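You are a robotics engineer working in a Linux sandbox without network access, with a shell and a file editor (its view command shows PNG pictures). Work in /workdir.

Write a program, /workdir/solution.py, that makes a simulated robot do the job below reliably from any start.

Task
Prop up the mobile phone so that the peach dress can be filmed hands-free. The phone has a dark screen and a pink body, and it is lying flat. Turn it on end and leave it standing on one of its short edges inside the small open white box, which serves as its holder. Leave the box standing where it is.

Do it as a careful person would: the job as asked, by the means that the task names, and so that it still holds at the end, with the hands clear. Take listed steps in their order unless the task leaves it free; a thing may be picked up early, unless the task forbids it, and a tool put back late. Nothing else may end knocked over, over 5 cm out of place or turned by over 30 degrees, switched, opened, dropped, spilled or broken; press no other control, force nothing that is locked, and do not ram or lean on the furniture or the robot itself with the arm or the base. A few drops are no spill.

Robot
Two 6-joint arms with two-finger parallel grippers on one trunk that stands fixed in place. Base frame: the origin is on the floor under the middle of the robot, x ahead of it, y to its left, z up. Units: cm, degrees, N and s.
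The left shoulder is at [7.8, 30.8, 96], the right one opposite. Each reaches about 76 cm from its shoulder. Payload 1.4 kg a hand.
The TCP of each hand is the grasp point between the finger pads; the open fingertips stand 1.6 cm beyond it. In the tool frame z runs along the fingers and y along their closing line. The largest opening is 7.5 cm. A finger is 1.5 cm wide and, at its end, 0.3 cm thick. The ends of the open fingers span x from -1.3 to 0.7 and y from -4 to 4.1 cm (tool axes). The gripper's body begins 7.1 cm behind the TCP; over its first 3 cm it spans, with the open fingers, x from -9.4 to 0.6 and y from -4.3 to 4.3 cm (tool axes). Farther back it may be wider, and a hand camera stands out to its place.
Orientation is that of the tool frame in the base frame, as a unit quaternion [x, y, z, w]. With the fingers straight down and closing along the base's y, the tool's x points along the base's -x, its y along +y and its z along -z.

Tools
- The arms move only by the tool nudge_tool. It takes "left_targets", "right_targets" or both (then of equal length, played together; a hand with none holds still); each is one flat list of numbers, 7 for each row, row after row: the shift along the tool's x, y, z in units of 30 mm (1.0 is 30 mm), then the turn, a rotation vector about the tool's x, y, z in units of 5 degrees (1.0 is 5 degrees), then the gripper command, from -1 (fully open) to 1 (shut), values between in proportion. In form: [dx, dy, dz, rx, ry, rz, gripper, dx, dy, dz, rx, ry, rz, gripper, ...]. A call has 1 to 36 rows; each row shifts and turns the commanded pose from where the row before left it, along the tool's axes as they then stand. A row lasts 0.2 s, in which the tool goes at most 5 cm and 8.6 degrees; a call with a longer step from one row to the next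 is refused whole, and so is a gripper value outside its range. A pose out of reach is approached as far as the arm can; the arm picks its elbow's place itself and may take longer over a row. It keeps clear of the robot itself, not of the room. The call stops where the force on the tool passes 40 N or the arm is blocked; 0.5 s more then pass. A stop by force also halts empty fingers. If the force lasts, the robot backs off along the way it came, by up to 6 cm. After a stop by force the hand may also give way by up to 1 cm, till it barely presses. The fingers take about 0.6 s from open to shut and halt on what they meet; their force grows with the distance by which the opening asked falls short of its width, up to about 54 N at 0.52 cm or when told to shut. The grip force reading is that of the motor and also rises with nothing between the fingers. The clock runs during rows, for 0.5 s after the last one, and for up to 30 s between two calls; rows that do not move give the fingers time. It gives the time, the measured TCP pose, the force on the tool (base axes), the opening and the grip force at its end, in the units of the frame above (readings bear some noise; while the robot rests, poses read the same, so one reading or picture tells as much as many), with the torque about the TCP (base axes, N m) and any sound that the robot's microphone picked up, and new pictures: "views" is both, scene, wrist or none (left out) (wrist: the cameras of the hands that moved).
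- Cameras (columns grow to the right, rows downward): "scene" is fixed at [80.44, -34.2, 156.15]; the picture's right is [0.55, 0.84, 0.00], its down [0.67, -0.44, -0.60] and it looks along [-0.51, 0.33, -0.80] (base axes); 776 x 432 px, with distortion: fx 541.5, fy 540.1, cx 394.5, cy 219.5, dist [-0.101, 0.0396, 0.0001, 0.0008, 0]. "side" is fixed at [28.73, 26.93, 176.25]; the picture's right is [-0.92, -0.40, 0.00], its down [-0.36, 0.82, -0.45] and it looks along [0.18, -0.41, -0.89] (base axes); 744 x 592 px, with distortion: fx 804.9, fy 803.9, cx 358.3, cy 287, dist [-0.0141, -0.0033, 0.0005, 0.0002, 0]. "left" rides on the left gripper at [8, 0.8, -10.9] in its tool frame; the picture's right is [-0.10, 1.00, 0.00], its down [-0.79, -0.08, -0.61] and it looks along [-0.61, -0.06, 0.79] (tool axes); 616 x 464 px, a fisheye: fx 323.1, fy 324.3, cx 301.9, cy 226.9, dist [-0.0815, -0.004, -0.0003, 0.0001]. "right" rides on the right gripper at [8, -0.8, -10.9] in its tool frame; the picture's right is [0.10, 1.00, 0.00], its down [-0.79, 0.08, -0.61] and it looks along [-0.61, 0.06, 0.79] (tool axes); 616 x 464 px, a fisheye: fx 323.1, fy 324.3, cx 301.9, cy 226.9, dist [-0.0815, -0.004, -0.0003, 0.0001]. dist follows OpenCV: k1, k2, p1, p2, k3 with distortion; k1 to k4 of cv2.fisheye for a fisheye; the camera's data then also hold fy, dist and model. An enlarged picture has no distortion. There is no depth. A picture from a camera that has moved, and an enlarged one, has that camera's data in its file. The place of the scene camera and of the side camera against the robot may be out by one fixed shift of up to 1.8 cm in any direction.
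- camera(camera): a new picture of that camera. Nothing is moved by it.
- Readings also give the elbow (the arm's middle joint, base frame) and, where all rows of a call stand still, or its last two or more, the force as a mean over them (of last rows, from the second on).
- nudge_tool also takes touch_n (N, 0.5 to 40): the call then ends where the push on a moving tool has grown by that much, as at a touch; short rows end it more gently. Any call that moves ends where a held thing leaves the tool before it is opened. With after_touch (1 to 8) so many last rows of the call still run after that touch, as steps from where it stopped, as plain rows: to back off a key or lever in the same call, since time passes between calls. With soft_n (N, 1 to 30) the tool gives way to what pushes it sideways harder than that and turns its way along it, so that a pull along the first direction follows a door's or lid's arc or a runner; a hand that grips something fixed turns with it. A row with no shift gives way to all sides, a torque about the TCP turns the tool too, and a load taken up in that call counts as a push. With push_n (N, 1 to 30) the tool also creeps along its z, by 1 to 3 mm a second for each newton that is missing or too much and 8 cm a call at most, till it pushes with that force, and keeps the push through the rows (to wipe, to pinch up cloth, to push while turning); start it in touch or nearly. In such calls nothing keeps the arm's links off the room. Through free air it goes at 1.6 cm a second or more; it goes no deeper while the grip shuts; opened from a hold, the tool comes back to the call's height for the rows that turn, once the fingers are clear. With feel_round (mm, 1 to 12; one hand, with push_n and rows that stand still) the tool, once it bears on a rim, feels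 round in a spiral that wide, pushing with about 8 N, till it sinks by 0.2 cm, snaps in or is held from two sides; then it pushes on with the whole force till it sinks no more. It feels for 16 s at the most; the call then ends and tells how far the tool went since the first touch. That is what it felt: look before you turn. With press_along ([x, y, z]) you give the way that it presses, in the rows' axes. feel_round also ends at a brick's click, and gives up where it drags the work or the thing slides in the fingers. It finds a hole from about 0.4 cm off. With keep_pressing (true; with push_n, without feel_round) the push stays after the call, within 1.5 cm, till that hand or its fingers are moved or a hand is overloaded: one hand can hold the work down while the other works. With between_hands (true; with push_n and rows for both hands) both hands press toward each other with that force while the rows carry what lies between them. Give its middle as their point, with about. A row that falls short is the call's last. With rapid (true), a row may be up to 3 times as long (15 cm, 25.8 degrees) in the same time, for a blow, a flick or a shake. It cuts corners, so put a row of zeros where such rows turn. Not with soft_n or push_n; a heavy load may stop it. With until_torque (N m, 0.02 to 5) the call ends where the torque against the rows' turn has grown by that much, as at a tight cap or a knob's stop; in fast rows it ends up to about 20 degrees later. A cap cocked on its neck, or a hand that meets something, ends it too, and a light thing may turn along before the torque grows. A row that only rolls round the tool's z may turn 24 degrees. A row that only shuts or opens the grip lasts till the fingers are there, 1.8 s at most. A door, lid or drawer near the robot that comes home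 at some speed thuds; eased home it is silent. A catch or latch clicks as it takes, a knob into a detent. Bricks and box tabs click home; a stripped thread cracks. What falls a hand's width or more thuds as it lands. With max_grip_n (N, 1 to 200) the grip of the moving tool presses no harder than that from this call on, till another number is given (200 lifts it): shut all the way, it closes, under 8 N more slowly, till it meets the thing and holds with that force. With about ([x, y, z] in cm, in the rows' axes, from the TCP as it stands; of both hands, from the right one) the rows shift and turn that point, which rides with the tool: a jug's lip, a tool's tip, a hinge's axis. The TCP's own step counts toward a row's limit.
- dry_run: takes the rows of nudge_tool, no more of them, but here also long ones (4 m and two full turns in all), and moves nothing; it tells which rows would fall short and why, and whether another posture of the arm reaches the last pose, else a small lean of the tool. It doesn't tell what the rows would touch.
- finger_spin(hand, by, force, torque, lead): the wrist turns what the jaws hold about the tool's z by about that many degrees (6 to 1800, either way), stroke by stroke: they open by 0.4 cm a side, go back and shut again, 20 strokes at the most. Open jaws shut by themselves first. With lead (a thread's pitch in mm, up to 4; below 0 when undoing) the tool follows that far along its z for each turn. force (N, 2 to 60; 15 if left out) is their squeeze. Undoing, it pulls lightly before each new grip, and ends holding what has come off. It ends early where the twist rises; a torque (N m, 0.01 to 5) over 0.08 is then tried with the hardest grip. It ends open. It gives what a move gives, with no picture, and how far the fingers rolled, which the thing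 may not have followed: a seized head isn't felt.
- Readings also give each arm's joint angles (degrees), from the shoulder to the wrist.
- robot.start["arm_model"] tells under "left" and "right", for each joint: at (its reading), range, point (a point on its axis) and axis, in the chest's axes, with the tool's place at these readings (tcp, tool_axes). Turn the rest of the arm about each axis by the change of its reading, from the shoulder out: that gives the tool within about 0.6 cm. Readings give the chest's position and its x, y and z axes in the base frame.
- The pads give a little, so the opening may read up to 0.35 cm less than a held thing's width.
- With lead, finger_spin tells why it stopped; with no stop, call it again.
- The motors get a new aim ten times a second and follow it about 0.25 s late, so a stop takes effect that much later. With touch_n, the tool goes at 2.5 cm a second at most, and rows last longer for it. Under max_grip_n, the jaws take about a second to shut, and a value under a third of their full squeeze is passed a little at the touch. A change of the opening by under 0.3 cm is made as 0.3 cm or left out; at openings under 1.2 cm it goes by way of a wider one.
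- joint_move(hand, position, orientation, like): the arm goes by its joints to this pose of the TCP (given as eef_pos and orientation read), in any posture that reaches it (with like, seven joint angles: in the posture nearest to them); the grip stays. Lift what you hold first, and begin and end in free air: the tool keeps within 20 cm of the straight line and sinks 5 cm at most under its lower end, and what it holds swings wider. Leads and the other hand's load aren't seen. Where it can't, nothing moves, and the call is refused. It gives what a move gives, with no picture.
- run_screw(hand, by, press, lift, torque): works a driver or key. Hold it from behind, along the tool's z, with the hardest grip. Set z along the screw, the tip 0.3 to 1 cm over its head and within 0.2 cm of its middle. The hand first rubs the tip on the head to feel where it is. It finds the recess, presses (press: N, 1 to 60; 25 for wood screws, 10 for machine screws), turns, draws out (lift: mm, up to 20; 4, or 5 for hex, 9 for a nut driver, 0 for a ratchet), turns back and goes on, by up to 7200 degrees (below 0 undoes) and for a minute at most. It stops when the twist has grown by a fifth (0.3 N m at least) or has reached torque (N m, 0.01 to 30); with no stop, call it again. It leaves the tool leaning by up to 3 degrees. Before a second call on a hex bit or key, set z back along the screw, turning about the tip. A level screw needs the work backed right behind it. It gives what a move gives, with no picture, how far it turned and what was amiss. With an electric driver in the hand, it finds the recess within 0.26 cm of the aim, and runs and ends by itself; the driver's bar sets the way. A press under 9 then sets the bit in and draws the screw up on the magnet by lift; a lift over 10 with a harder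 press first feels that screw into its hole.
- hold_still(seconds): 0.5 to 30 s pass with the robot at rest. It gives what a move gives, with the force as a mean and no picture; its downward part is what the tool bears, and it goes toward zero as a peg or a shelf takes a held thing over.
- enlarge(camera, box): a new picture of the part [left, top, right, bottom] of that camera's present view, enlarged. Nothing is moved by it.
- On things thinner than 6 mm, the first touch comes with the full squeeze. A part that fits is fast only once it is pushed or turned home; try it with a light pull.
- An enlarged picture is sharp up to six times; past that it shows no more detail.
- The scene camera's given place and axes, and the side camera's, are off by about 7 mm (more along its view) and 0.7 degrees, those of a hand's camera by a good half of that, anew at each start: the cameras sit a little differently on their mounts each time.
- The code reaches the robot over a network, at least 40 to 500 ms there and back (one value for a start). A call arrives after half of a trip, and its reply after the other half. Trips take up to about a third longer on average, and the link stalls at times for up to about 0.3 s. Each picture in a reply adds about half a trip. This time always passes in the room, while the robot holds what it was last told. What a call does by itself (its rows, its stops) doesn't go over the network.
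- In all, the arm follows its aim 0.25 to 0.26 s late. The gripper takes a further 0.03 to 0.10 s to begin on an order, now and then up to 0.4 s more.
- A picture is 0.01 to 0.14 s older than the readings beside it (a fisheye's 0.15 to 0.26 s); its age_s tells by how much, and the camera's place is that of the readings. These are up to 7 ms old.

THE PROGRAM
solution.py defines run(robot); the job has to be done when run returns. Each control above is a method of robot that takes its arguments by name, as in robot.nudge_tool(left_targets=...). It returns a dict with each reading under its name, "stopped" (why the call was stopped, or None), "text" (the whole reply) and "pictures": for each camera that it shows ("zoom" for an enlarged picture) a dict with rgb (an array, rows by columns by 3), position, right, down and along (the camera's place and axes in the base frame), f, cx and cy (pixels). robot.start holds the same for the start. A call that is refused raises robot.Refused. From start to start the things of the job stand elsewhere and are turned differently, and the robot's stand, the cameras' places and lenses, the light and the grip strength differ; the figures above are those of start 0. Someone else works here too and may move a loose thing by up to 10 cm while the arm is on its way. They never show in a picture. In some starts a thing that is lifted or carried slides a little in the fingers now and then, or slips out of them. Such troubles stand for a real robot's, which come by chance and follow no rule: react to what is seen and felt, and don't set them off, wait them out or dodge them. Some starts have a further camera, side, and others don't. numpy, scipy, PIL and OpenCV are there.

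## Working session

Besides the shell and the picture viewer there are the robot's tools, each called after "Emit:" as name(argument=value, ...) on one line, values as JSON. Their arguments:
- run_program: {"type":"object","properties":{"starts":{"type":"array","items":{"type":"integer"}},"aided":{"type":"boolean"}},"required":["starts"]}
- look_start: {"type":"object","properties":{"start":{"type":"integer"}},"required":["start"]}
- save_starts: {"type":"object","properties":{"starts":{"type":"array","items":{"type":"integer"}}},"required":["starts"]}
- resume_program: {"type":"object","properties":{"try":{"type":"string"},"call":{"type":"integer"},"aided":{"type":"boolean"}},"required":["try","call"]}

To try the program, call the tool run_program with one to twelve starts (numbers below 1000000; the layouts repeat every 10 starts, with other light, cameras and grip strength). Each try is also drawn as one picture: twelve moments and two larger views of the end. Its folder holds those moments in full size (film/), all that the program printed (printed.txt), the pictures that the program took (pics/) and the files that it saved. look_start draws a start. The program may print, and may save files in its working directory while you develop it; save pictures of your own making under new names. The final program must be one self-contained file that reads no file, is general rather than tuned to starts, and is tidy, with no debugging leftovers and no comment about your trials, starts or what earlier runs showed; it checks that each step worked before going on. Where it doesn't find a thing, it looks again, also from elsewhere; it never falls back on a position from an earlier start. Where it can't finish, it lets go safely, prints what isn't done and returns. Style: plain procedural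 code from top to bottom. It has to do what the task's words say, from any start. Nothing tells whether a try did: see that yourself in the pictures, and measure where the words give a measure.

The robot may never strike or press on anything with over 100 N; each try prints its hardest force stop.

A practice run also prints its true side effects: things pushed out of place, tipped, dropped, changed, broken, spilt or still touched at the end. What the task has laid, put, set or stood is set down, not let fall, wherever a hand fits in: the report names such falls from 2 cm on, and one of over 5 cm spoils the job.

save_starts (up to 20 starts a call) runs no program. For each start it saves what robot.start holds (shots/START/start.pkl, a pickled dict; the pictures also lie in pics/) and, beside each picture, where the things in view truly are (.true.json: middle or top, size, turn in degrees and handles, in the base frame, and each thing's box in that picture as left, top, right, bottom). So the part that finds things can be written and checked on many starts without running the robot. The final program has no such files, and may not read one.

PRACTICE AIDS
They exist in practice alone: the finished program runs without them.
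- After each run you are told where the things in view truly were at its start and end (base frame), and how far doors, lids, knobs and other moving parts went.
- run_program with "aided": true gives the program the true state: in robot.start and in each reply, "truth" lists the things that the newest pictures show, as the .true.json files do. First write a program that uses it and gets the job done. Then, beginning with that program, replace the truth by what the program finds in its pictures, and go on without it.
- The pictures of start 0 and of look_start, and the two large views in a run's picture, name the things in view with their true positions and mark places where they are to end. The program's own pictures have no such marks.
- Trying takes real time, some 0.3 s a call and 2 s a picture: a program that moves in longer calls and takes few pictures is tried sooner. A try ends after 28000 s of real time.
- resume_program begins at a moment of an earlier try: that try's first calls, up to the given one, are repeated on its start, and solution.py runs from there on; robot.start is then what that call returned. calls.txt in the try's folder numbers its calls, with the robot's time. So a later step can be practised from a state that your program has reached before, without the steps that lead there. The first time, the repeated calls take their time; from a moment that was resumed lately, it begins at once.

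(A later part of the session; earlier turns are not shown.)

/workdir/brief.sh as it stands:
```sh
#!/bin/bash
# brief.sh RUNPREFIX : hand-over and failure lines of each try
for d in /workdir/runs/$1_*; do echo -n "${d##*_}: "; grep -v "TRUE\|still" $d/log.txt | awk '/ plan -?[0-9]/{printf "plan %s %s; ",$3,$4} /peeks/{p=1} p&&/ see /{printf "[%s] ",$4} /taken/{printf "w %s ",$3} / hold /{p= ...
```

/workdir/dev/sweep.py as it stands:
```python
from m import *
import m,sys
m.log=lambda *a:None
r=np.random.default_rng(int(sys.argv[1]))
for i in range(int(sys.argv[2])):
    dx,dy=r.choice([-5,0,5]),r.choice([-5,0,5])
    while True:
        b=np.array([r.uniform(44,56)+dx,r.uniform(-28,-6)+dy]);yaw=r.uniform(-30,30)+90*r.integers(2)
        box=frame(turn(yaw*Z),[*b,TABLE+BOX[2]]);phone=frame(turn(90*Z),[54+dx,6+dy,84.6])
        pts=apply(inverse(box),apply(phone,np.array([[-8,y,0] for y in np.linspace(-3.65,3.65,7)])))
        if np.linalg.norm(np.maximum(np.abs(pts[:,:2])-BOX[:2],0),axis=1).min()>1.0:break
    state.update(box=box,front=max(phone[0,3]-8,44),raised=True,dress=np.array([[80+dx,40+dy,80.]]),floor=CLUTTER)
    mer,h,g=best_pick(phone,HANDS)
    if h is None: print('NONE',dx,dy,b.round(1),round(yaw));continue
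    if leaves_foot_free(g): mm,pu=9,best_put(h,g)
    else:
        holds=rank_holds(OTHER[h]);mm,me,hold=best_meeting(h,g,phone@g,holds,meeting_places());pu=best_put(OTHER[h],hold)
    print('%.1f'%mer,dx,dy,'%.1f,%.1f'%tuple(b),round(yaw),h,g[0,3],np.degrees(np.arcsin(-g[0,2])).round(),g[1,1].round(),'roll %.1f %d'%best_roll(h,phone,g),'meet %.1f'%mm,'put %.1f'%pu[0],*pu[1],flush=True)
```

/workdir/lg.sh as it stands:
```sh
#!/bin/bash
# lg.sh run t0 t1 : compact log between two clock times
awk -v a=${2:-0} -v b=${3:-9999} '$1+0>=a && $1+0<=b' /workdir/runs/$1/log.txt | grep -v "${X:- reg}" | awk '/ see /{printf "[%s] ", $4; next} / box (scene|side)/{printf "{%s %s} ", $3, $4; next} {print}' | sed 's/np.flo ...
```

Emit:
run_program(starts=[1,9,11,2], aided=true)

```text
start 1: the program ran to its end; ended at 138 s after 83 calls; force stops 0; side effects: none; picture: runs/027_start1/film.png
truly, at the start (base frame, cm): phone middle [49.0, 1.0, 84.6], turned -90.0 degrees; small gift box top [40.9, -21.1, 80.3], turned 166.0 degrees; small gift box middle [40.9, -21.1, 84.8], turned 166.0 degrees; glasses case lid middle [49.0, 1.0, 83.5], turned to -0.0 degrees (shut 0.0, open 105.0); record key middle [49.0, -4.8, 85.2], slid to -0.0 (shut 0.0, open 0.2); glasses case middle [49.0, 1.0, 81.0], turned -90.0 degrees; tape dispenser middle [47.0, -46.0, 83.6], turned -90.0 degrees; polish dauber middle [67.0, -23.0, 83.7], turned -90.0 degrees; third bench drawer middle [55.8, -16.3, 67.3], slid to -0.0 (shut 0.0, open 34.0); polish lid middle [68.0, -14.0, 81.5], turned -90.0 degrees; polish tin middle [68.0, -14.0, 80.8], turned -90.0 degrees
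truly, at the end (base frame, cm): phone middle [39.5, -20.9, 87.8], turned -2.0 degrees; small gift box top [40.9, -21.1, 80.3], turned 166.0 degrees; small gift box middle [40.9, -21.1, 84.8], turned 166.0 degrees; record key middle [39.4, -20.9, 82.0], slid to -0.0 (shut 0.0, open 0.2); tape dispenser middle [47.0, -46.0, 83.6], turned -90.0 degrees; second bench drawer middle [55.8, 34.2, 67.3], slid to 0.0 (shut 0.0, open 34.0)
truly, parts that move: glasses case lid turns from 0 (shut) to 105 (open) degrees: -0 at the start, -0 to -0 on the way, -0 at the end; record key slides from 0 (shut) to 2 (open) mm: -0 at the start, -0 to -0 on the way, -0 at the end; third bench drawer slides from 0 (shut) to 340 (open) mm: -0 at the start, -0 to -0 on the way, -0 at the end; second bench drawer slides from 0 (shut) to 340 (open) mm: 0 at the start, 0 to 0 on the way, 0 at the end
The phone stands in the box.

start 9: the program ran to its end; ended at 393 s after 270 calls; force stops 0; side effects: none; picture: runs/027_start9/film.png
truly, at the start (base frame, cm): phone middle [49.0, 1.0, 84.6], turned -90.0 degrees; small gift box top [48.0, -16.5, 80.3], turned 113.0 degrees; small gift box middle [48.0, -16.5, 84.8], turned 113.0 degrees; glasses case lid middle [49.0, 1.0, 83.5], turned to -0.0 degrees (shut 0.0, open 105.0); record key middle [49.0, -4.8, 85.2], slid to -0.0 (shut 0.0, open 0.2); glasses case middle [49.0, 1.0, 81.0], turned -90.0 degrees; tape dispenser middle [47.0, -46.0, 83.6], turned -90.0 degrees; polish dauber middle [67.0, -23.0, 83.7], turned -90.0 degrees; third bench drawer middle [55.8, -16.3, 67.3], slid to -0.0 (shut 0.0, open 34.0); polish lid middle [68.0, -14.0, 81.5], turned -90.0 degrees; polish tin middle [68.0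, -14.0, 80.8], turned -90.0 degrees
truly, at the end (base frame, cm): phone middle [48.1, -15.4, 87.6], turned -77.0 degrees; tape dispenser middle [47.0, -46.0, 83.6], turned -90.0 degrees; small gift box middle [48.1, -16.5, 84.8], turned 113.0 degrees; record key middle [48.7, -17.7, 82.3], slid to -0.0 (shut 0.0, open 0.2); second bench drawer middle [55.8, 34.2, 67.3], slid to 0.0 (shut 0.0, open 34.0)
truly, parts that move: glasses case lid turns from 0 (shut) to 105 (open) degrees: -0 at the start, -0 to -0 on the way, -0 at the end; record key slides from 0 (shut) to 2 (open) mm: -0 at the start, -0 to 0.6 on the way, -0 at the end; third bench drawer slides from 0 (shut) to 340 (open) mm: -0 at the start, -0 to -0 on the way, -0 at the end; second bench drawer slides from 0 (shut) to 340 (open) mm: 0 at the start, 0 to 0 on the way, 0 at the end
failed at 81
failed at 105
failed at 128
failed at 192
failed at 262
The phone stands in the box.

start 11: the program ran to its end; ended at 128 s after 82 calls; force stops 0; side effects: none; picture: runs/027_start11/film.png
truly, at the start (base frame, cm): phone middle [49.0, 1.0, 84.6], turned -90.0 degrees; small gift box top [40.9, -21.1, 80.3], turned 166.0 degrees; small gift box middle [40.9, -21.1, 84.8], turned 166.0 degrees; record key middle [49.0, -4.8, 85.2], slid to -0.0 (shut 0.0, open 0.2); glasses case lid middle [49.0, 1.0, 83.5], turned to -0.0 degrees (shut 0.0, open 105.0); tape dispenser middle [47.0, -46.0, 83.6], turned -90.0 degrees; glasses case middle [49.0, 1.0, 81.0], turned -90.0 degrees; polish dauber middle [67.0, -23.0, 83.7], turned -90.0 degrees; third bench drawer middle [55.8, -16.3, 67.3], slid to -0.0 (shut 0.0, open 34.0); polish lid middle [68.0, -14.0, 81.5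], turned -90.0 degrees; polish tin middle [68.0, -14.0, 80.8], turned -90.0 degrees; second bench drawer middle [55.8, 34.2, 67.3], slid to 0.0 (shut 0.0, open 34.0)
truly, at the end (base frame, cm): phone middle [39.4, -21.4, 87.7], turned -3.0 degrees; small gift box top [40.8, -21.2, 80.3], turned 167.0 degrees; small gift box middle [40.8, -21.2, 84.8], turned 167.0 degrees; record key middle [39.9, -21.4, 81.9], slid to -0.0 (shut 0.0, open 0.2); tape dispenser middle [47.0, -46.0, 83.6], turned -90.0 degrees; second bench drawer middle [55.8, 34.2, 67.3], slid to 0.0 (shut 0.0, open 34.0)
truly, parts that move: record key slides from 0 (shut) to 2 (open) mm: -0 at the start, -0 to -0 on the way, -0 at the end; glasses case lid turns from 0 (shut) to 105 (open) degrees: -0 at the start, -0 to -0 on the way, -0 at the end; third bench drawer slides from 0 (shut) to 340 (open) mm: -0 at the start, -0 to -0 on the way, -0 at the end; second bench drawer slides from 0 (shut) to 340 (open) mm: 0 at the start, 0 to 0 on the way, 0 at the end
The phone stands in the box.

start 2: the program ran to its end; ended at 504 s after 287 calls; force stops 0; side effects: none; picture: runs/027_start2/film.png
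truly, at the start (base frame, cm): phone middle [54.0, 6.0, 84.6], turned -90.0 degrees; small gift box top [44.9, -18.2, 80.3], turned -76.0 degrees; small gift box middle [44.9, -18.2, 84.8], turned -76.0 degrees; glasses case lid middle [54.0, 6.0, 83.5], turned to -0.0 degrees (shut 0.0, open 105.0); record key middle [54.0, 0.2, 85.2], slid to -0.0 (shut 0.0, open 0.2); glasses case middle [54.0, 6.0, 81.0], turned -90.0 degrees; tape dispenser middle [52.0, -41.0, 83.6], turned -90.0 degrees; third bench drawer middle [60.8, -11.3, 67.3], slid to -0.0 (shut 0.0, open 34.0)
truly, at the end (base frame, cm): phone middle [53.3, 2.8, 84.6], turned -63.0 degrees; small gift box top [44.9, -18.2, 80.3], turned -76.0 degrees; small gift box middle [44.9, -18.2, 84.8], turned -76.0 degrees; tape dispenser middle [52.0, -41.0, 83.6], turned -90.0 degrees; glasses case lid middle [52.9, 6.3, 83.5], turned to -0.0 degrees (shut 0.0, open 105.0)
truly, parts that move: glasses case lid turns from 0 (shut) to 105 (open) degrees: -0 at the start, -0 to -0 on the way, -0 at the end; record key slides from 0 (shut) to 2 (open) mm: -0 at the start, -0 to -0 on the way, -0 at the end; third bench drawer slides from 0 (shut) to 340 (open) mm: -0 at the start, -0 to -0 on the way, -0 at the end; second bench drawer slides from 0 (shut) to 340 (open) mm: 0 at the start, 0 to 0 on the way, 0 at the end
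failed at 44
failed at 147
failed at 172
failed at 198
failed at 242
failed at 266
failed at 289
failed at 312
failed at 336
failed at 359
failed at 382
failed at 404
failed at 427
failed at 450
failed at 473
failed at 495
Not done: the phone does not stand in the box; the phone could not be picked up.
```

```bash
cd /workdir; ./brief.sh 027; X=' reg\|still' W=130 ./lg.sh 027_start9 0 130
```

```text
start1: plan 0.4 right; [0.44] [0.44] w 1.06 [0.42] hold 5.5; put 2.6(12,4); 
start11: plan 0.6 right; [0.42] [0.51] w 1.06 [0.42] hold 5.31; put 2.0(12,9); 
start2: plan -1.2 right; STOP(right stopped in row 4 (right hand): the held thing left the) FAIL@43.8 be passed to; plan -0.9 right; [0.38] [0.48] w 1.04 [0.46] hold 5.09; put 0.5(168,-15); STOP(left , approached as far as the arm can: row 6 (row 6: the a) FAIL@146.7 be lowered into; put 0.5(168,-15); STOP(left , approached as far as the arm can: row 13 (row 13: the) FAIL@172.3 be lowered into; put 0.5(168,-15); STOP(left , approached as far as the arm can: row 12 (row 12: the) FAIL@198.0 be lowered into; plan -3.2 right; FAIL@241.9 be picked up; plan -3.2 right; FAIL@265.8 be picked up; plan -3.5 right; FAIL@289.0 be picked up; plan -3.2 right; FAIL@312.4 be picked up; plan -3.5 right; FAIL@335.6 be picked up; plan -3.2 right; FAIL@359.0 be picked up; plan -3.2 right; FAIL@381.6 be picked up; plan -3.5 right; FAIL@404.2 be picked up; plan -3.2 right; FAIL@427.0 be picked up; plan -3.5 right; FAIL@449.8 be picked up; plan -3.2 right; FAIL@472.7 be picked up; plan -3.5 right; FAIL@495.4 be picked up; 
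start9: plan -0.9 right; [0.43] [0.51] w 1.07 [0.44] hold 5.87; put -0.5(168,-15); STOP(left , approached as far as the arm can: row 9 (row 9: the a) FAIL@81.2 be lowered into; put -0.5(168,-15); STOP(left , approached as far as the arm can: row 8 (row 8: the a) STOP(left , approached as far as the arm can: row 2 (row 2: the a) FAIL@105.2 be lowered into; put -0.5(168,-15); STOP(left , approached as far as the arm can: row 7 (row 7: the a) STOP(left , approached as far as the arm can: row 3 (row 3: the a) FAIL@128.5 be lowered into; plan -0.3 right; STOP(right stopped in row 12 (right hand): the held thing left th) FAIL@191.6 be picked up; plan -0.3 right; STOP(right stopped in row 8 (right hand): the held thing left the) FAIL@261.5 be passed to; plan -2.4 right; [0.52] [0.52] w 1.04 [0.46] hold 5.74; put 0.3(168,-15); 
 0.0 TRUE phone [49.0, 1.0, 84.6] -90.0 0
 0.0 TRUE small gift box [48.0, -16.5, 84.8] 113.0 0
 0.0 TRUE glasses case [49.0, 1.0, 81.0] -90.0 0
{scene 0.75} {side 0.76} 0.0 phone scene 0.46 [47.33 1.1 83.5 ] [-0. 0.01 1. ] 90.0 [1.21 0.01]
 0.0 phone side 0.56 [48.62 2.39 84.24] [-0.01 -0.01 1. ] 90.0 [0.65 0.02]
 0.0 plan -0.9 right [-3. 0. 0.] [-0.98 0. -0.17]
 0.0 travel left -0.1 0 0 20
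 10.4 travel right 1.2 0 0 24
 16.0 mount right 0.87 [-0.79 0.13 1.03] [ 0. -0.04 0.01]
[0.45] 16.0 plan [-3. 0. 0.] [-0.98 0. -0.17]
 16.0 roll ((2.2), np.int64(12))
 16.0 tips [4.9 7.68 9.97] along 8.12 spare 36 [-3.1, -2.2, -1.3]
[0.46] 21.2 tips [0.48 1.96 4.4 ] along -0.41 spare 32 [1.3, -0.4, 0.5]
[0.43] 23.2 tips [1.2 0.35 2.64] along 0.06 spare 35 [1.3, 1.5, 0.5]
[0.43] 25.2 tips [ 0.78 -0.97 1.39] along -0.24 spare 36 [-0.8, -0.4, 2.1]
[0.41] 26.8 tips [ 1.05 -1.56 0.78] along -0.18 spare 37 [0.5, 0.2, 1.7]
[0.45] 28.6 tips [ 0.1 -1.81 0.53] along -0.05 spare 34 [-5.3, -3.7, -0.1]
[0.47] 30.7 tips [ 0.14 -3.15 -0.89] along 0.01 spare 33 [-2.7, -1.5, 1.3]
[0.52] 32.9 tips [-0.04 -3.21 -1.63] along -0.06 spare 24 [-5.3, -3.6, -0.5]
 34.3 shut 7.25
 37.3 TRUE phone [48.9, 0.7, 89.6] -90.0 2
{scene 0.69} {side 0.74} [0.46] 37.3 meeting -1.2 [51.14 1.92 93.67] 60.0 -1.0
 37.3 travel right -1.5 6 6 9
 43.2 TRUE phone [50.8, 1.6, 93.4] -109.0 20
[0.41] 43.2 peeks [(0.5, 20, -20), (0.1, 20, 20), (0.0, 28, -20)]
 43.2 travel left 0.0 0 0 20
 48.3 mount left 0.84 [ 0.63 0.11 -0.44] [-0.11 0. 0.03]
[0.43] [0.51] 58.7 taken 1.07 [-2.8, 0.3, 1.4]
[0.44] 58.7 hold [ 5.87 -0.07 -0.37]
{scene 0.74} 63.0 put -0.5 (168, -15)
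 63.0 travel right 0.0 0 0 25
 70.5 travel left -0.6 6 0 21
 75.5 TRUE phone [43.3, -10.9, 99.2] -84.0 78
 75.5 box right 0.70 [ 47.95 -16.09 85.21] [ 1.84 -1.38 112.97] [ 1.17 -0.23 0.36]
 75.5 rel 0.35 centre [ 6.99 2.1 14.38] true [ 6.99 2.14 14.4 ] tilt 78 foot [5.45 2.59 7.16] up [ 0.21 -0.07 0.98] moved [ 1.78 0
 75.5 height 11.7 miss [5.45 2.59 0. ] 2.7 [3.4, -7.6, 0.7]
 78.9 stopped left , approached as far as the arm can: row 9 (row 9: the arm can't take that pose from this posture; short by 0.4 
 81.2 FAILED the phone could not be lowered into the box
 81.2 travel right 0.0 0 0 30
 88.0 TRUE phone [45.7, -13.7, 101.6] -76.0 74
{scene 0.77} {side 0.50} 88.0 put -0.5 (168, -15)
 88.0 travel right 0.2 0 0 29
 96.5 travel left -1.2 0 6 5
 98.9 TRUE phone [43.6, -11.5, 101.1] -75.0 75
 98.9 box right 0.68 [ 47.92 -16.18 85.2 ] [ 1.6 -1.05 113.22] [ 1.14 -0.34 0.35]
 98.9 rel 0.36 centre [ 6.33 2.03 16.33] true [ 6.32 2.1 16.3 ] tilt 75 foot [4.41 2.32 9.19] up [ 0.26 -0.04 0.96] moved [ 1.64 1
 98.9 height 13.7 miss [4.41 2.32 0. ] 0.9 [-5.3, 7.0, -6.3]
102.0 stopped left , approached as far as the arm can: row 8 (row 8: the arm can't take that pose from this posture; short by 0.6 
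104.1 stopped left , approached as far as the arm can: row 2 (row 2: the arm can't take that pose from this posture; short by 0.5 
105.2 FAILED the phone could not be lowered into the box
105.2 travel right 0.0 0 0 29
111.8 TRUE phone [46.3, -12.9, 100.5] -75.0 75
{scene 0.72} {side 0.49} 111.8 put -0.5 (168, -15)
111.8 travel right 0.4 0 0 29
120.2 travel left -1.3 3 6 4
122.3 TRUE phone [43.7, -11.0, 101.3] -76.0 76
122.3 box right 0.69 [ 47.91 -16.15 85.16] [ 1.84 -1.2 113.04] [ 1.12 -0.32 0.31]
122.3 rel 0.36 centre [ 6.72 1.75 16.46] true [ 6.74 1.81 16.5 ] tilt 76 foot [4.88 2.06 9.29] up [ 0.25 -0.04 0.97] moved [ 1.7 0
122.3 height 13.8 miss [4.88 2.06 0. ] 0.9 [-2.7, 5.2, -4.8]
125.2 stopped left , approached as far as the arm can: row 7 (row 7: the arm can't take that pose from this posture; short by 0.6 
127.4 stopped left , approached as far as the arm can: row 3 (row 3: the arm can't take that pose from this posture; short by 0.5 
128.5 FAILED the phone could not be lowered into the box
128.5 lay down (15, 0, 0) 1.9116041603514078
128.5 travel right 0.0 0 0 29
```

```bash
cd /workdir; ./brief.sh 021 | cut -c1-200; cd dev; sed -i 's/floor=CLUTTER)/floor=CLUTTER,missed=[])/' sweep.py; (timeout 500 python3 sweep.py 1 120 > /tmp/sw1.txt &  timeout 500 python3 sweep.py 2 120 > /tmp/sw2.txt; wait); cat /tmp/sw1.txt /tmp/sw2.txt | wc -l; grep -c NONE /tmp/sw1.txt /tmp/sw2.txt; cat /tmp/sw1.txt /tmp/sw2.txt | awk '{for(i=1;i<=NF;i++) if($i=="put") print $(i+1), $0}' | sort -n | head -25
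```

```text
start43: plan 0.2 left; [0.26] [0.40] w 1.06 [0.47] hold 5.79; put 3.0(0,-4); 
start44: plan -2.3 left; STOP(left stopped in row 4 (left hand): the held thing left the t) FAIL@51.8 be passed to; plan -1.1 left; [0.36] [0.36] w 1.4 [0.36] [0.41] [0.38] w 1.46 [0.35] [0.48] [0.40]
start45: plan 0.2 left; [0.25] [0.42] w 1.05 [0.34] hold 5.75; put 3.0(0,-4); 
start46: plan 0.2 left; [0.35] [0.33] w 1.04 [0.29] hold 5.56; put 3.7(180,4); 
start47: plan 0.6 left; [0.28] [0.40] w 1.06 [0.47] hold 5.49; put 3.2(0,-4); 
start48: plan -0.5 left; [0.30] [0.44] w 1.05 [0.39] hold 5.22; put 2.4(-12,4); 
start49: plan 0.4 left; [0.29] [0.39] w 1.06 [0.40] hold 5.69; STOP(left , approached as far as the arm can: row 13 (row 13: joi) put 4.0(180,-4); 
start50: plan 0.0 left; [0.33] [0.33] w 1.06 [0.30] hold 5.07; put 2.0(-12,-9); 
start51: plan 0.7 left; [0.27] [0.41] w 1.04 [0.41] hold 5.55; put 3.9(0,4); 
start52: plan -0.0 left; [0.29] [0.37] w 1.04 [0.39] hold 5.87; put 3.1(0,-4); 
240
/tmp/sw1.txt:0
/tmp/sw2.txt:0
-0.4 -4.4 5 0 58.9,-10.1 25 left -1.0 38.0 -1.0 roll 1.1 15 meet -2.5 put -0.4 192 15
0.3 -5.7 5 -5 60.3,-30.6 -4 left -1.0 44.0 -1.0 roll -0.1 18 meet -1.7 put 0.3 -12 -15
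0.9 -2.3 5 5 59.0,-19.1 8 left -1.0 30.0 -1.0 roll 1.7 15 meet -1.0 put 0.9 -12 -15
1.0 -1.3 0 0 53.6,-8.5 24 left -1.0 20.0 -1.0 roll 2.2 12 meet -1.1 put 1.0 192 15
1.1 -2.1 5 5 58.7,-9.4 9 left -1.0 30.0 -1.0 roll 1.7 15 meet -0.7 put 1.1 -12 -15
1.1 -2.2 5 5 56.5,-2.7 1 left -1.0 30.0 -1.0 roll 1.7 15 meet -0.8 put 1.1 0 -9
1.2 -4.0 5 -5 49.2,-13.0 -16 right -3.0 -44.0 1.0 roll 0.9 15 meet -0.6 put 1.2 192 15
1.2 -5.0 5 -5 59.0,-31.8 -7 left -1.0 44.0 -1.0 roll -0.1 18 meet -0.7 put 1.2 -12 -15
1.3 -2.9 5 0 54.1,-12.4 14 left -1.0 44.0 -1.0 roll 2.0 15 meet -0.7 put 1.3 -12 -15
1.3 -3.0 5 0 57.3,-25.7 2 left -1.0 44.0 -1.0 roll 2.0 15 meet -0.7 put 1.3 -12 -15
1.7 -1.8 5 5 53.2,-8.8 -17 left -1.0 30.0 -1.0 roll 1.7 15 meet -0.2 put 1.7 12 -4
1.8 -2.9 5 0 60.7,-14.7 28 left -1.0 44.0 -1.0 roll 2.0 15 meet -0.6 put 1.8 192 15
1.9 -4.7 5 -5 54.4,-30.1 -6 left -1.0 44.0 -1.0 roll -0.1 18 meet -0.0 put 1.9 -12 -9
1.9 -4.9 5 -5 59.4,-23.9 17 left -1.0 44.0 -1.0 roll -0.1 18 meet -0.5 put 1.9 192 15
2.0 -0.7 0 0 56.0,-21.2 14 left -1.0 20.0 -1.0 roll 2.2 12 meet -0.1 put 2.0 192 15
2.0 -1.8 5 5 53.5,-13.0 24 left -1.0 30.0 -1.0 roll 1.7 15 meet -0.2 put 2.0 192 15
2.1 -1.0 0 -5 55.1,-19.3 -23 left -1.0 30.0 -1.0 roll 2.2 12 meet 0.4 put 2.1 12 -9
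2.1 -1.6 5 5 54.6,-15.2 -19 left -1.0 30.0 -1.0 roll 1.7 15 meet 0.2 put 2.1 12 -9
2.1 -2.5 5 0 54.4,-17.3 7 left -1.0 44.0 -1.0 roll 2.0 15 meet 0.1 put 2.1 -12 -9
2.1 -4.7 5 -5 51.0,-26.2 2 left -1.0 44.0 -1.0 roll -0.1 18 meet -0.1 put 2.1 192 15
2.1 0.1 -5 0 50.6,-16.1 16 left -3.0 10.0 -1.0 roll 2.5 8 meet 0.2 put 2.1 192 15
2.2 -0.9 0 -5 52.4,-26.8 -1 left -1.0 30.0 -1.0 roll 2.2 12 meet 0.5 put 2.2 -12 -9
2.2 -0.9 0 -5 53.6,-18.9 4 left -1.0 30.0 -1.0 roll 2.2 12 meet 0.6 put 2.2 -12 -9
2.2 -1.1 0 -5 50.3,-23.7 10 left -1.0 30.0 -1.0 roll 2.2 12 meet 0.2 put 2.2 192 15
2.2 -1.5 5 5 49.5,-7.4 16 left -1.0 30.0 -1.0 roll 1.7 15 meet 0.4 put 2.2 -12 -9
```

```bash
cd /workdir; X=' reg\|still\|tips\|travel' W=150 ./lg.sh 027_start2 30 270
```

```text
[0.31] [0.32] 35.2 shut 7.22
 38.2 TRUE phone [53.6, 5.5, 88.0] -90.0 12
{scene 0.73} {side 0.45} [0.34] 38.2 meeting 0.3 [47.99 3.24 94.61] 60.0 -1.0
 42.6 stopped right stopped in row 4 (right hand): the held thing left the tool; the commanded pose is now the measured one
 43.8 FAILED the phone could not be passed to the other hand
 50.9 TRUE phone [53.1, 4.4, 84.6] -98.0 0
{scene 0.72} {side 0.77} 50.9 rel 0.08 centre [ 1.52 -0.11 2.73] true [ 19.94 -13.42 0.2 ] tilt 0 foot [ 1.47 -0.13 -4.67] up [0.01 0. 1. ] moved [0. 
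 50.9 rel 0.16 centre [-0.16 -0.53 2.76] true [-19.94 -13.42 0.2 ] tilt 0 foot [ 0.32 -0.53 -4.62] up [-0.06 -0. 1. ] moved [0. 0. 0.] [0. 0. 0.]
 50.9 phone scene 0.49 [52.76 4.02 83.37] [-0.01 0. 1. ] 82.0 [0.48 0.03]
 50.9 phone side 0.51 [51.34 3.83 83.7 ] [-0. -0. 1.] 82.0 [1.07 0.04]
 50.9 plan -0.9 right [-1. 0. 0.] [-0.87 0. -0.5 ]
 64.7 mount right 0.87 [-0.02 0. 0.04] [ 0.05 -0.04 -0.01]
[0.45] 64.7 plan [-3. 0. 0.] [-0.87 0. -0.5 ]
 64.7 roll ((2.466666666666667), np.int64(8))
[0.45] [0.39] [0.42] [0.41] [0.38] 80.4 TRUE phone [53.6, 4.4, 84.6] -96.0 0
[0.38] [0.38] 85.6 shut 7.25
 88.7 TRUE phone [51.3, 2.8, 88.1] -96.0 5
 88.7 TRUE glasses case [53.2, 5.9, 81.0] -96.0 0
{scene 0.72} {side 0.50} [0.38] 88.7 meeting 0.3 [46.95 3.19 93.71] 60.0 -1.0
 95.3 TRUE phone [46.9, 2.6, 93.5] -113.0 29
[0.39] 95.3 peeks [(1.6, 20, -20), (1.1, 28, 0), (0.9, 20, 0)]
100.4 mount left 0.73 [ 0.83 -0.2 -0.64] [ 0.09 -0.02 -0.08]
[0.38] [0.48] 112.0 taken 1.04 [-3.6, 1.2, 0.5]
[0.46] 112.0 hold [ 5.09 -0.01 -0.49]
{scene 0.71} 116.6 put 0.5 (168, -15)
129.2 TRUE phone [41.0, -12.6, 98.4] -63.0 82
129.2 box right 0.65 [ 45.18 -18.55 84.73] [ -2.41 1.88 104.4 ] [ 1.42 0.09 -0.12]
129.2 rel 0.33 centre [ 6.47 2.46 13.64] true [ 6.38 2.43 13.6 ] tilt 82 foot [5.34 2.16 6.33] up [0.15 0.04 0.99] moved [ 1.57 1.32 -3.18] [-6.77 -3.
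129.2 height 10.9 miss [5.34 2.16 0. ] 8.0 [2.4, -4.3, 1.0]
136.2 TRUE phone [44.4, -16.5, 97.1] -90.0 77
136.2 rel 0.35 centre [ 1.83 0.03 12.34] true [ 1.77 0.07 12.3 ] tilt 77 foot [0.18 0.43 5.14] up [ 0.22 -0.05 0.97] moved [-0.28 0.44 -0.32] [ 0.66 -
136.2 height 9.7 miss [0.18 0.43 0. ] 1.8 [4.9, -8.9, 0.8]
140.9 TRUE phone [45.0, -16.3, 97.7] -77.0 75
140.9 rel 0.37 centre [ 1.8 -0.56 12.99] true [ 1.82 -0.56 12.9 ] tilt 75 foot [-0.14 -0.53 5.84] up [ 0.26 -0. 0.97] moved [-0.25 -0.26 -0.43] [-2.91
140.9 height 10.4 miss [0.14 0.53 0. ] 2.9 [1.6, -4.2, -2.0]
143.7 stopped left , approached as far as the arm can: row 6 (row 6: the arm is stretched; short by 0.4 cm and 0.0 degrees)
146.7 FAILED the phone could not be lowered into the box
{scene 0.60} 153.8 put 0.5 (168, -15)
164.9 TRUE phone [41.5, -12.8, 99.7] -48.0 79
164.9 box right 0.65 [ 45.19 -18.6 84.76] [ -2.46 1.91 104.4 ] [ 1.43 0.04 -0.09]
164.9 rel 0.33 centre [ 6.14 2.03 14.99] true [ 6.06 1.99 14.9 ] tilt 79 foot [4.55 1.16 7.82] up [0.21 0.12 0.97] moved [ 1.27 0.97 -3.66] [-9.82 -3.
164.9 height 12.4 miss [4.55 1.16 0. ] 10.1 [-2.0, 5.1, -4.0]
169.6 stopped left , approached as far as the arm can: row 13 (row 13: the arm can't take that pose from this posture; short by 0.4 cm and 1.0 degrees
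172.3 FAILED the phone could not be lowered into the box
179.4 TRUE phone [43.6, -15.8, 97.6] -80.0 77
{scene 0.62} 179.4 put 0.5 (168, -15)
190.7 TRUE phone [41.8, -13.1, 99.7] -42.0 79
190.7 box right 0.65 [ 45.22 -18.59 84.78] [ -2.45 1.86 104.38] [ 1.46 0.05 -0.07]
190.7 rel 0.33 centre [ 5.78 1.79 14.95] true [ 5.7 1.77 14.9 ] tilt 79 foot [4.11 0.67 7.83] up [0.23 0.15 0.96] moved [ 1.12 0.78 -3.98] [-11.44 -2.
190.7 height 12.4 miss [4.11 0.67 0. ] 11.9 [0.8, -0.6, -1.7]
195.2 stopped left , approached as far as the arm can: row 12 (row 12: the arm can't take that pose from this posture; short by 0.4 cm and 1.0 degrees
198.0 FAILED the phone could not be lowered into the box
198.0 lay down (15, 0, 0) 1.9484207697395193
227.2 TRUE phone [53.3, 2.8, 84.6] -63.0 0
{scene 0.72} {side 0.75} 227.2 rel 0.08 centre [ 1.54 -0.09 2.73] true [ 18.34 -13.23 0.2 ] tilt 0 foot [ 1.45 -0.15 -4.67] up [0.01 0.01 1. ] moved [
227.2 rel 0.16 centre [-0.15 -0.53 2.78] true [-18.34 -13.23 0.2 ] tilt 0 foot [ 0.33 -0.53 -4.61] up [-0.06 0. 1. ] moved [0. 0. 0.] [0. 0. 0.]
227.2 phone scene 0.51 [52.92 2.38 83.38] [-0.01 0. 1. ] 117.0 [0.69 0.02]
227.2 phone side 0.51 [51.54 2.21 83.68] [ 0. -0.01 1. ] 117.0 [0.88 0.04]
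227.2 plan -3.2 right [-1. 0. 0.] [1. 0. 0.]
241.9 TRUE glasses case [52.9, 6.3, 81.0] -94.0 0
241.9 mount right 0.83 [ 0.02 0. -0.04] [-0. -0.03 0.02]
[0.48] 241.9 FAILED the phone could not be picked up
{scene 0.72} {side 0.76} 250.9 rel 0.08 centre [ 1.54 -0.11 2.73] true [ 18.34 -13.23 0.2 ] tilt 0 foot [ 1.38 -0.14 -4.67] up [0.02 0. 1. ] moved [0.
250.9 rel 0.15 centre [-0.16 -0.53 2.74] true [-18.34 -13.23 0.2 ] tilt 0 foot [ 0.32 -0.54 -4.64] up [-0.06 0. 1. ] moved [0. 0. 0.] [0. 0. 0.]
250.9 phone scene 0.51 [52.95 2.36 83.42] [-0.01 0. 1. ] 117.0 [0.66 0.02]
250.9 phone side 0.51 [51.54 2.21 83.69] [-0. -0.01 1. ] 117.0 [0.89 0.03]
250.9 plan -3.2 right [-1. 0. 0.] [1. 0. 0.]
265.8 mount right 0.84 [-0. 0. -0.] [ 0. -0.02 0.01]
[0.48] 265.8 FAILED the phone could not be picked up
```

```bash
cd /workdir; for d in runs/01[5-9]_* runs/02*; do [ -f $d/log.txt ] || continue; awk -v n=${d##*/} '/ plan \[/{gsub(/[\[\]]/,""); al=$3; tz=$8} / roll /{r=$0; sub(/.*int64\(/,"",r); sub(/\).*/,"",r)} / tips /{t=$0; sub(/.*tips /,"",t); sub(/along.*/,"",t)} / shut /{ if(st) print n, st, "?"; st=sprintf("t=%s al %s tz %s roll %s tips %s w %s",$1,al,tz,r,t,$3); tl=""} st&&/TRUE phone/&&tl==""{tl=$(NF-2)" tilt "$NF} st&&/left the tool/{print n, st, tl, "SLIP at",$1; st=""} st&&/ hold |put /{print n, st, tl, "ok"; st=""}' $d/log.txt; done | sed 's/  */ /g' > /tmp/slips.txt; wc -l /tmp/slips.txt; grep -c SLIP /tmp/slips.txt; grep "SLIP\|?" /tmp/slips.txt
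```

```text
85 /tmp/slips.txt
11
017_start36 t=32.1 al -1. tz -0.5 roll 16.0 roll (np.float64(2.0487629349458576 tips [-0. -3.07 -1.49] w 7.28 SLIP at 36.5
017_start37 t=58.0 al -1. tz -0.34 roll 37.0 roll (np.float64(3.0 tips [ 0.01 -1.96 -1.83] w 7.25 SLIP at 62.1
019_start11 t=44.3 al -1. tz -0.17 roll 17.0 roll (np.float64(2.189802522317523 tips [-0.03 -2.85 -1.27] w 7.26 ?
019_start12 t=33.6 al -1. tz -0.34 roll 15.4 roll (np.float64(2.2 tips [-0.05 -2.79 -1.15] w 7.27 SLIP at 36.6
019_start12 t=77.6 al -1. tz -0.34 roll 57.9 roll (np.float64(2.466666666666667 tips [-0. -2.34 -1.26] w 7.32 SLIP at 80.6
019_start12 t=122.1 al -1. tz -0.34 roll 101.5 roll (np.float64(2.466666666666667 tips [ 0.03 -2.52 -1.39] w 7.31 ?
019_start12 t=169.7 al -3. tz 0. roll 151.4 roll (np.float64(3.0 tips [ 0. -0.94 -0.88] w 7.25 86.1] tilt 1 SLIP at 178.6
019_start13 t=39.6 al -3. tz -0.17 roll 17.9 roll (np.float64(2.2 tips [-0.03 -2.84 -1.26] w 7.24 ?
019_start14 t=36.4 al -1. tz -0.62 roll 17.8 roll (np.float64(1.2653058149396967 tips [ 0.16 -3.26 -0.99] w 7.15 ?
019_start15 t=42.0 al -1. tz -0.34 roll 19.7 roll (np.float64(2.2782347840042454 tips [-0.02 -2.86 -1.75] w 7.3 ?
019_start16 t=35.0 al -1. tz -0.5 roll 15.8 roll (np.float64(2.0779198409686135 tips [ 0. -3.32 -1.67] w 7.23 ?
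019_start17 t=30.6 al -3. tz -0.17 roll 15.5 roll (np.float64(2.466666666666667 tips [-0.02 -2.8 -1.73] w 7.3 ?
019_start18 t=45.6 al -3. tz -0.34 roll 18.2 roll (np.float64(2.2 tips [-0.01 -2.85 -1.23] w 7.26 ?
019_start19 t=35.9 al -1. tz -0.34 roll 16.4 roll (np.float64(2.466666666666667 tips [-0.01 -2.91 -1.75] w 7.28 ?
020_start0 t=31.9 al -3. tz -0.34 roll 15.7 roll (np.float64(2.2 tips [-0.01 -2.86 -1.21] w 7.26 88.0] tilt 4 SLIP at 39.6
020_start0 t=79.3 al -1. tz -0.34 roll 60.6 roll (np.float64(2.466666666666667 tips [ 0.02 -2.66 -1.53] w 7.33 ?
020_start0 t=127.2 al -3. tz 0. roll 109.3 roll (np.float64(3.0 tips [ 0.02 -0.9 -0.92] w 7.26 SLIP at 129.3
021_start44 t=41.2 al -1. tz -0.62 roll 18 tips [ 0.16 -3.44 -1.1 ] w 7.16 SLIP at 50.4
027_start2 t=35.2 al -3. tz -0.62 roll 12 tips [-0.04 -3.18 -1.55] w 7.22 88.0] tilt 12 SLIP at 42.6
027_start9 t=187.2 al -3. tz 0. roll 0 tips [ 0. -0.92 -0.55] w 7.25 SLIP at 190.5
027_start9 t=252.5 al -1. tz -0.17 roll 0 tips [ 0.02 -0.94 -0.56] w 7.25 84.9] tilt 2 SLIP at 260.4
```

```bash
cd /workdir; ls runs/027_start9; cat runs/027_start9/printed.txt | head; for d in runs/0[012]*; do [ -f $d/log.txt ] || continue; awk -v n=${d##*/} '/TRUE small gift box|TRUE glasses case/{gsub(/[\[\],]/,""); k=$3; i=($3=="small")?6:5; if(k in x){d=sqrt(($i-x[k])^2+($(i+1)-y[k])^2); if(d>2.5) print n,$1,k,d}; x[k]=$i;y[k]=$(i+1)}' $d/log.txt; done; awk 'length>120' final.py | wc -l; awk 'length>120{print FNR": "length}' final.py | tr '\n' ' '
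```

```text
calls.txt
film
film.png
log.pkl
log.txt
pics
printed.txt
solution.py
failed at 81
failed at 105
failed at 128
failed at 192
failed at 262
The phone stands in the box.
010_start11 31.3 glasses 9.21954
013_start22 47.4 glasses 16.8077
019_start13 72.2 glasses 4.63897
019_start15 78.5 glasses 6.47765
019_start17 50.7 glasses 3.21403
020_start1 131.1 small 9.96895
020_start3 112.1 small 11.5525
020_start5 125.8 glasses 7.59605
020_start5 156.1 small 2.7
020_start6 111.3 small 2.96142
023_start24 152.6 small 41.539
023_start24 173.7 small 25.5472
023_start24 185.9 small 11.36
023_start24 200.1 small 25.1319
023_start24 212.5 small 38.2326
023_start24 231.8 small 24.9243
023_start24 243.6 small 11.1803
023_start24 256.5 small 24.7952
023_start24 268.8 small 38.0111
023_start24 288.5 small 25.0529
023_start24 301.1 small 11.6297
023_start24 313.7 small 25.3492
023_start24 325.9 small 38.2029
027_start9 280.9 glasses 3.3
10
167: 123 328: 128 611: 124 643: 126 685: 125 949: 122 955: 125 1050: 123 1126: 126 1127: 123 
```

```bash
cd /workdir; X=' reg\|still\|tips\|travel\| rel' W=150 ./lg.sh 027_start9 128 400 | head -70
```

```text
128.5 FAILED the phone could not be lowered into the box
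128.5 lay down (15, 0, 0) 1.9116041603514078
157.0 TRUE phone [39.2, 1.9, 80.5] -84.0 0
{scene 0.75} {side 0.80} 157.0 phone scene 0.50 [37.46 1.98 79.46] [0. 0. 1.] 96.0 [0.68 0.02]
157.0 phone side 0.51 [38.8 3.35 80.02] [-0.01 -0.01 1. ] 96.0 [0.59 0.01]
157.0 plan -0.3 right [-3. 0. 0.] [-1. 0. 0.]
169.5 mount right 0.73 [-0.02 0. 0.02] [ 0.13 -0.04 -0.05]
[0.43] 169.5 plan [-3. 0. 0.] [-1. 0. 0.]
169.5 roll ((3.0), np.int64(0))
[0.46] [0.46] [0.41] [0.41] [0.48] 184.3 TRUE phone [39.8, 2.0, 80.5] -80.0 0
[0.47] [0.45] 187.2 shut 7.25
190.5 stopped right stopped in row 12 (right hand): the held thing left the tool; the commanded pose is now the measured one
191.6 FAILED the phone could not be picked up
198.4 TRUE phone [39.9, 1.3, 80.5] -81.0 0
{scene 0.75} {side 0.80} 198.4 phone scene 0.41 [38.32 1.49 79.55] [0. 0. 1.] 99.0 [0.58 0.01]
198.4 phone side 0.50 [39.57 2.79 80.11] [-0.01 -0.01 1. ] 99.0 [0.62 0.01]
198.4 plan -0.3 right [-3. 0. 0.] [-1. 0. 0.]
212.1 mount right 0.72 [-0.02 0.01 0.02] [-0. -0.06 0.06]
[0.46] 212.1 plan [-3. 0. 0.] [-1. 0. 0.]
212.1 roll ((3.0), np.int64(0))
[0.48] [0.45] [0.46] [0.40] [0.48] [0.47] [0.46] [0.45] [0.47] 236.0 plan [-1. 0. 0.] [-0.98 0. -0.17]
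236.0 roll ((3.0), np.int64(0))
[0.47] [0.47] [0.45] [0.46] [0.49] [0.44] 252.5 shut 7.25
255.5 TRUE phone [40.2, 1.0, 84.9] -80.0 2
{scene 0.72} {side 0.80} [0.45] 255.5 meeting -1.3 [49.31 3.12 94.14] 60.0 -1.0
260.4 stopped right stopped in row 8 (right hand): the held thing left the tool; the commanded pose is now the measured one
261.5 FAILED the phone could not be passed to the other hand
268.3 TRUE phone [39.3, 3.6, 80.6] -93.0 179
{scene 0.75} {side 0.80} 268.3 phone scene 0.53 [37.72 3.83 79.7 ] [-0.01 -0.01 -1. ] 87.0 [ 1.22 -0.01]
268.3 phone side 0.52 [38.97 5.18 79.87] [ 0. 0.02 -1. ] 87.0 [1.17 0. ]
268.3 plan -2.4 right [-3. 0. 0.] [-0.87 0. 0.5 ]
280.9 TRUE glasses case [52.3, 1.0, 81.0] -82.0 0
280.9 mount right 0.80 [ 0.03 -0.01 -0.01] [-0.03 0. 0.04]
[0.53] 280.9 plan [-3. 0. 0.] [-0.87 0. 0.5 ]
280.9 roll ((3.0), np.int64(0))
[0.46] [0.39] [0.40] [0.41] 292.7 TRUE phone [40.1, 3.7, 80.6] -88.0 179
[0.42] [0.41] [0.41] 297.7 shut 7.22
300.7 TRUE phone [39.9, 3.1, 84.9] -86.0 177
{scene 0.73} {side 0.80} [0.45] 300.7 meeting -2.5 [ 44.2 8.09 101.68] 60.0 -1.0
310.8 TRUE phone [44.7, 8.0, 101.8] -88.0 86
[0.44] 310.8 peeks [(1.9, -28, 0), (1.5, -20, 0), (1.4, -28, 20)]
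318.2 mount left 0.80 [-0.02 -0. 0.05] [ 0.06 -0.06 -0.05]
[0.52] [0.52] 327.5 taken 1.04 [0.5, 0.0, 1.4]
[0.46] 327.5 hold [5.74 0.44 0.04]
331.8 TRUE phone [44.2, 8.1, 100.6] -88.0 87
{scene 0.74} {side 0.79} 331.8 put 0.3 (168, -15)
346.9 TRUE phone [45.1, -10.9, 102.2] -88.0 76
346.9 box right 0.67 [ 47.84 -16.25 85.15] [ 1.79 -0.95 113.17] [ 1.06 -0.39 0.3 ]
346.9 height 14.8 miss [4.58 1.08 0. ] 2.4 [0.4, -0.6, -0.2]
351.6 TRUE phone [47.8, -15.1, 96.0] -86.0 77
351.6 height 8.6 miss [0.07 0.22 0. ] 2.8 [4.1, -8.0, 0.8]
355.5 TRUE phone [47.5, -14.5, 98.0] -80.0 75
355.5 height 10.6 miss [0.18 0.09 0. ] 0.6 [3.0, -7.5, 0.1]
358.6 TRUE phone [47.9, -14.9, 94.5] -78.0 75
358.6 height 7.1 miss [0.13 0.08 0. ] 0.8 [2.2, -3.6, -1.6]
361.4 TRUE phone [48.0, -15.1, 90.9] -78.0 75
361.4 height 3.7 miss [0.06 0.2 0. ] 0.5 [2.9, -7.2, -1.0]
363.8 TRUE phone [47.9, -15.3, 89.9] -79.0 74
363.8 height 2.8 miss [0.39 0.05 0. ] 1.4 [1.2, -3.0, -1.1]
365.8 TRUE phone [47.9, -15.3, 89.2] -79.0 74
365.8 height 2.0 miss [0.3 0.05 0. ] 1.0 [-0.8, 3.6, -1.6]
368.1 TRUE phone [48.2, -15.5, 87.7] -77.0 74
368.1 height 0.4 miss [0.54 0.14 0. ] 1.3 [0.4, -0.7, 0.6]
{scene 0.69} {side 0.62} 
```

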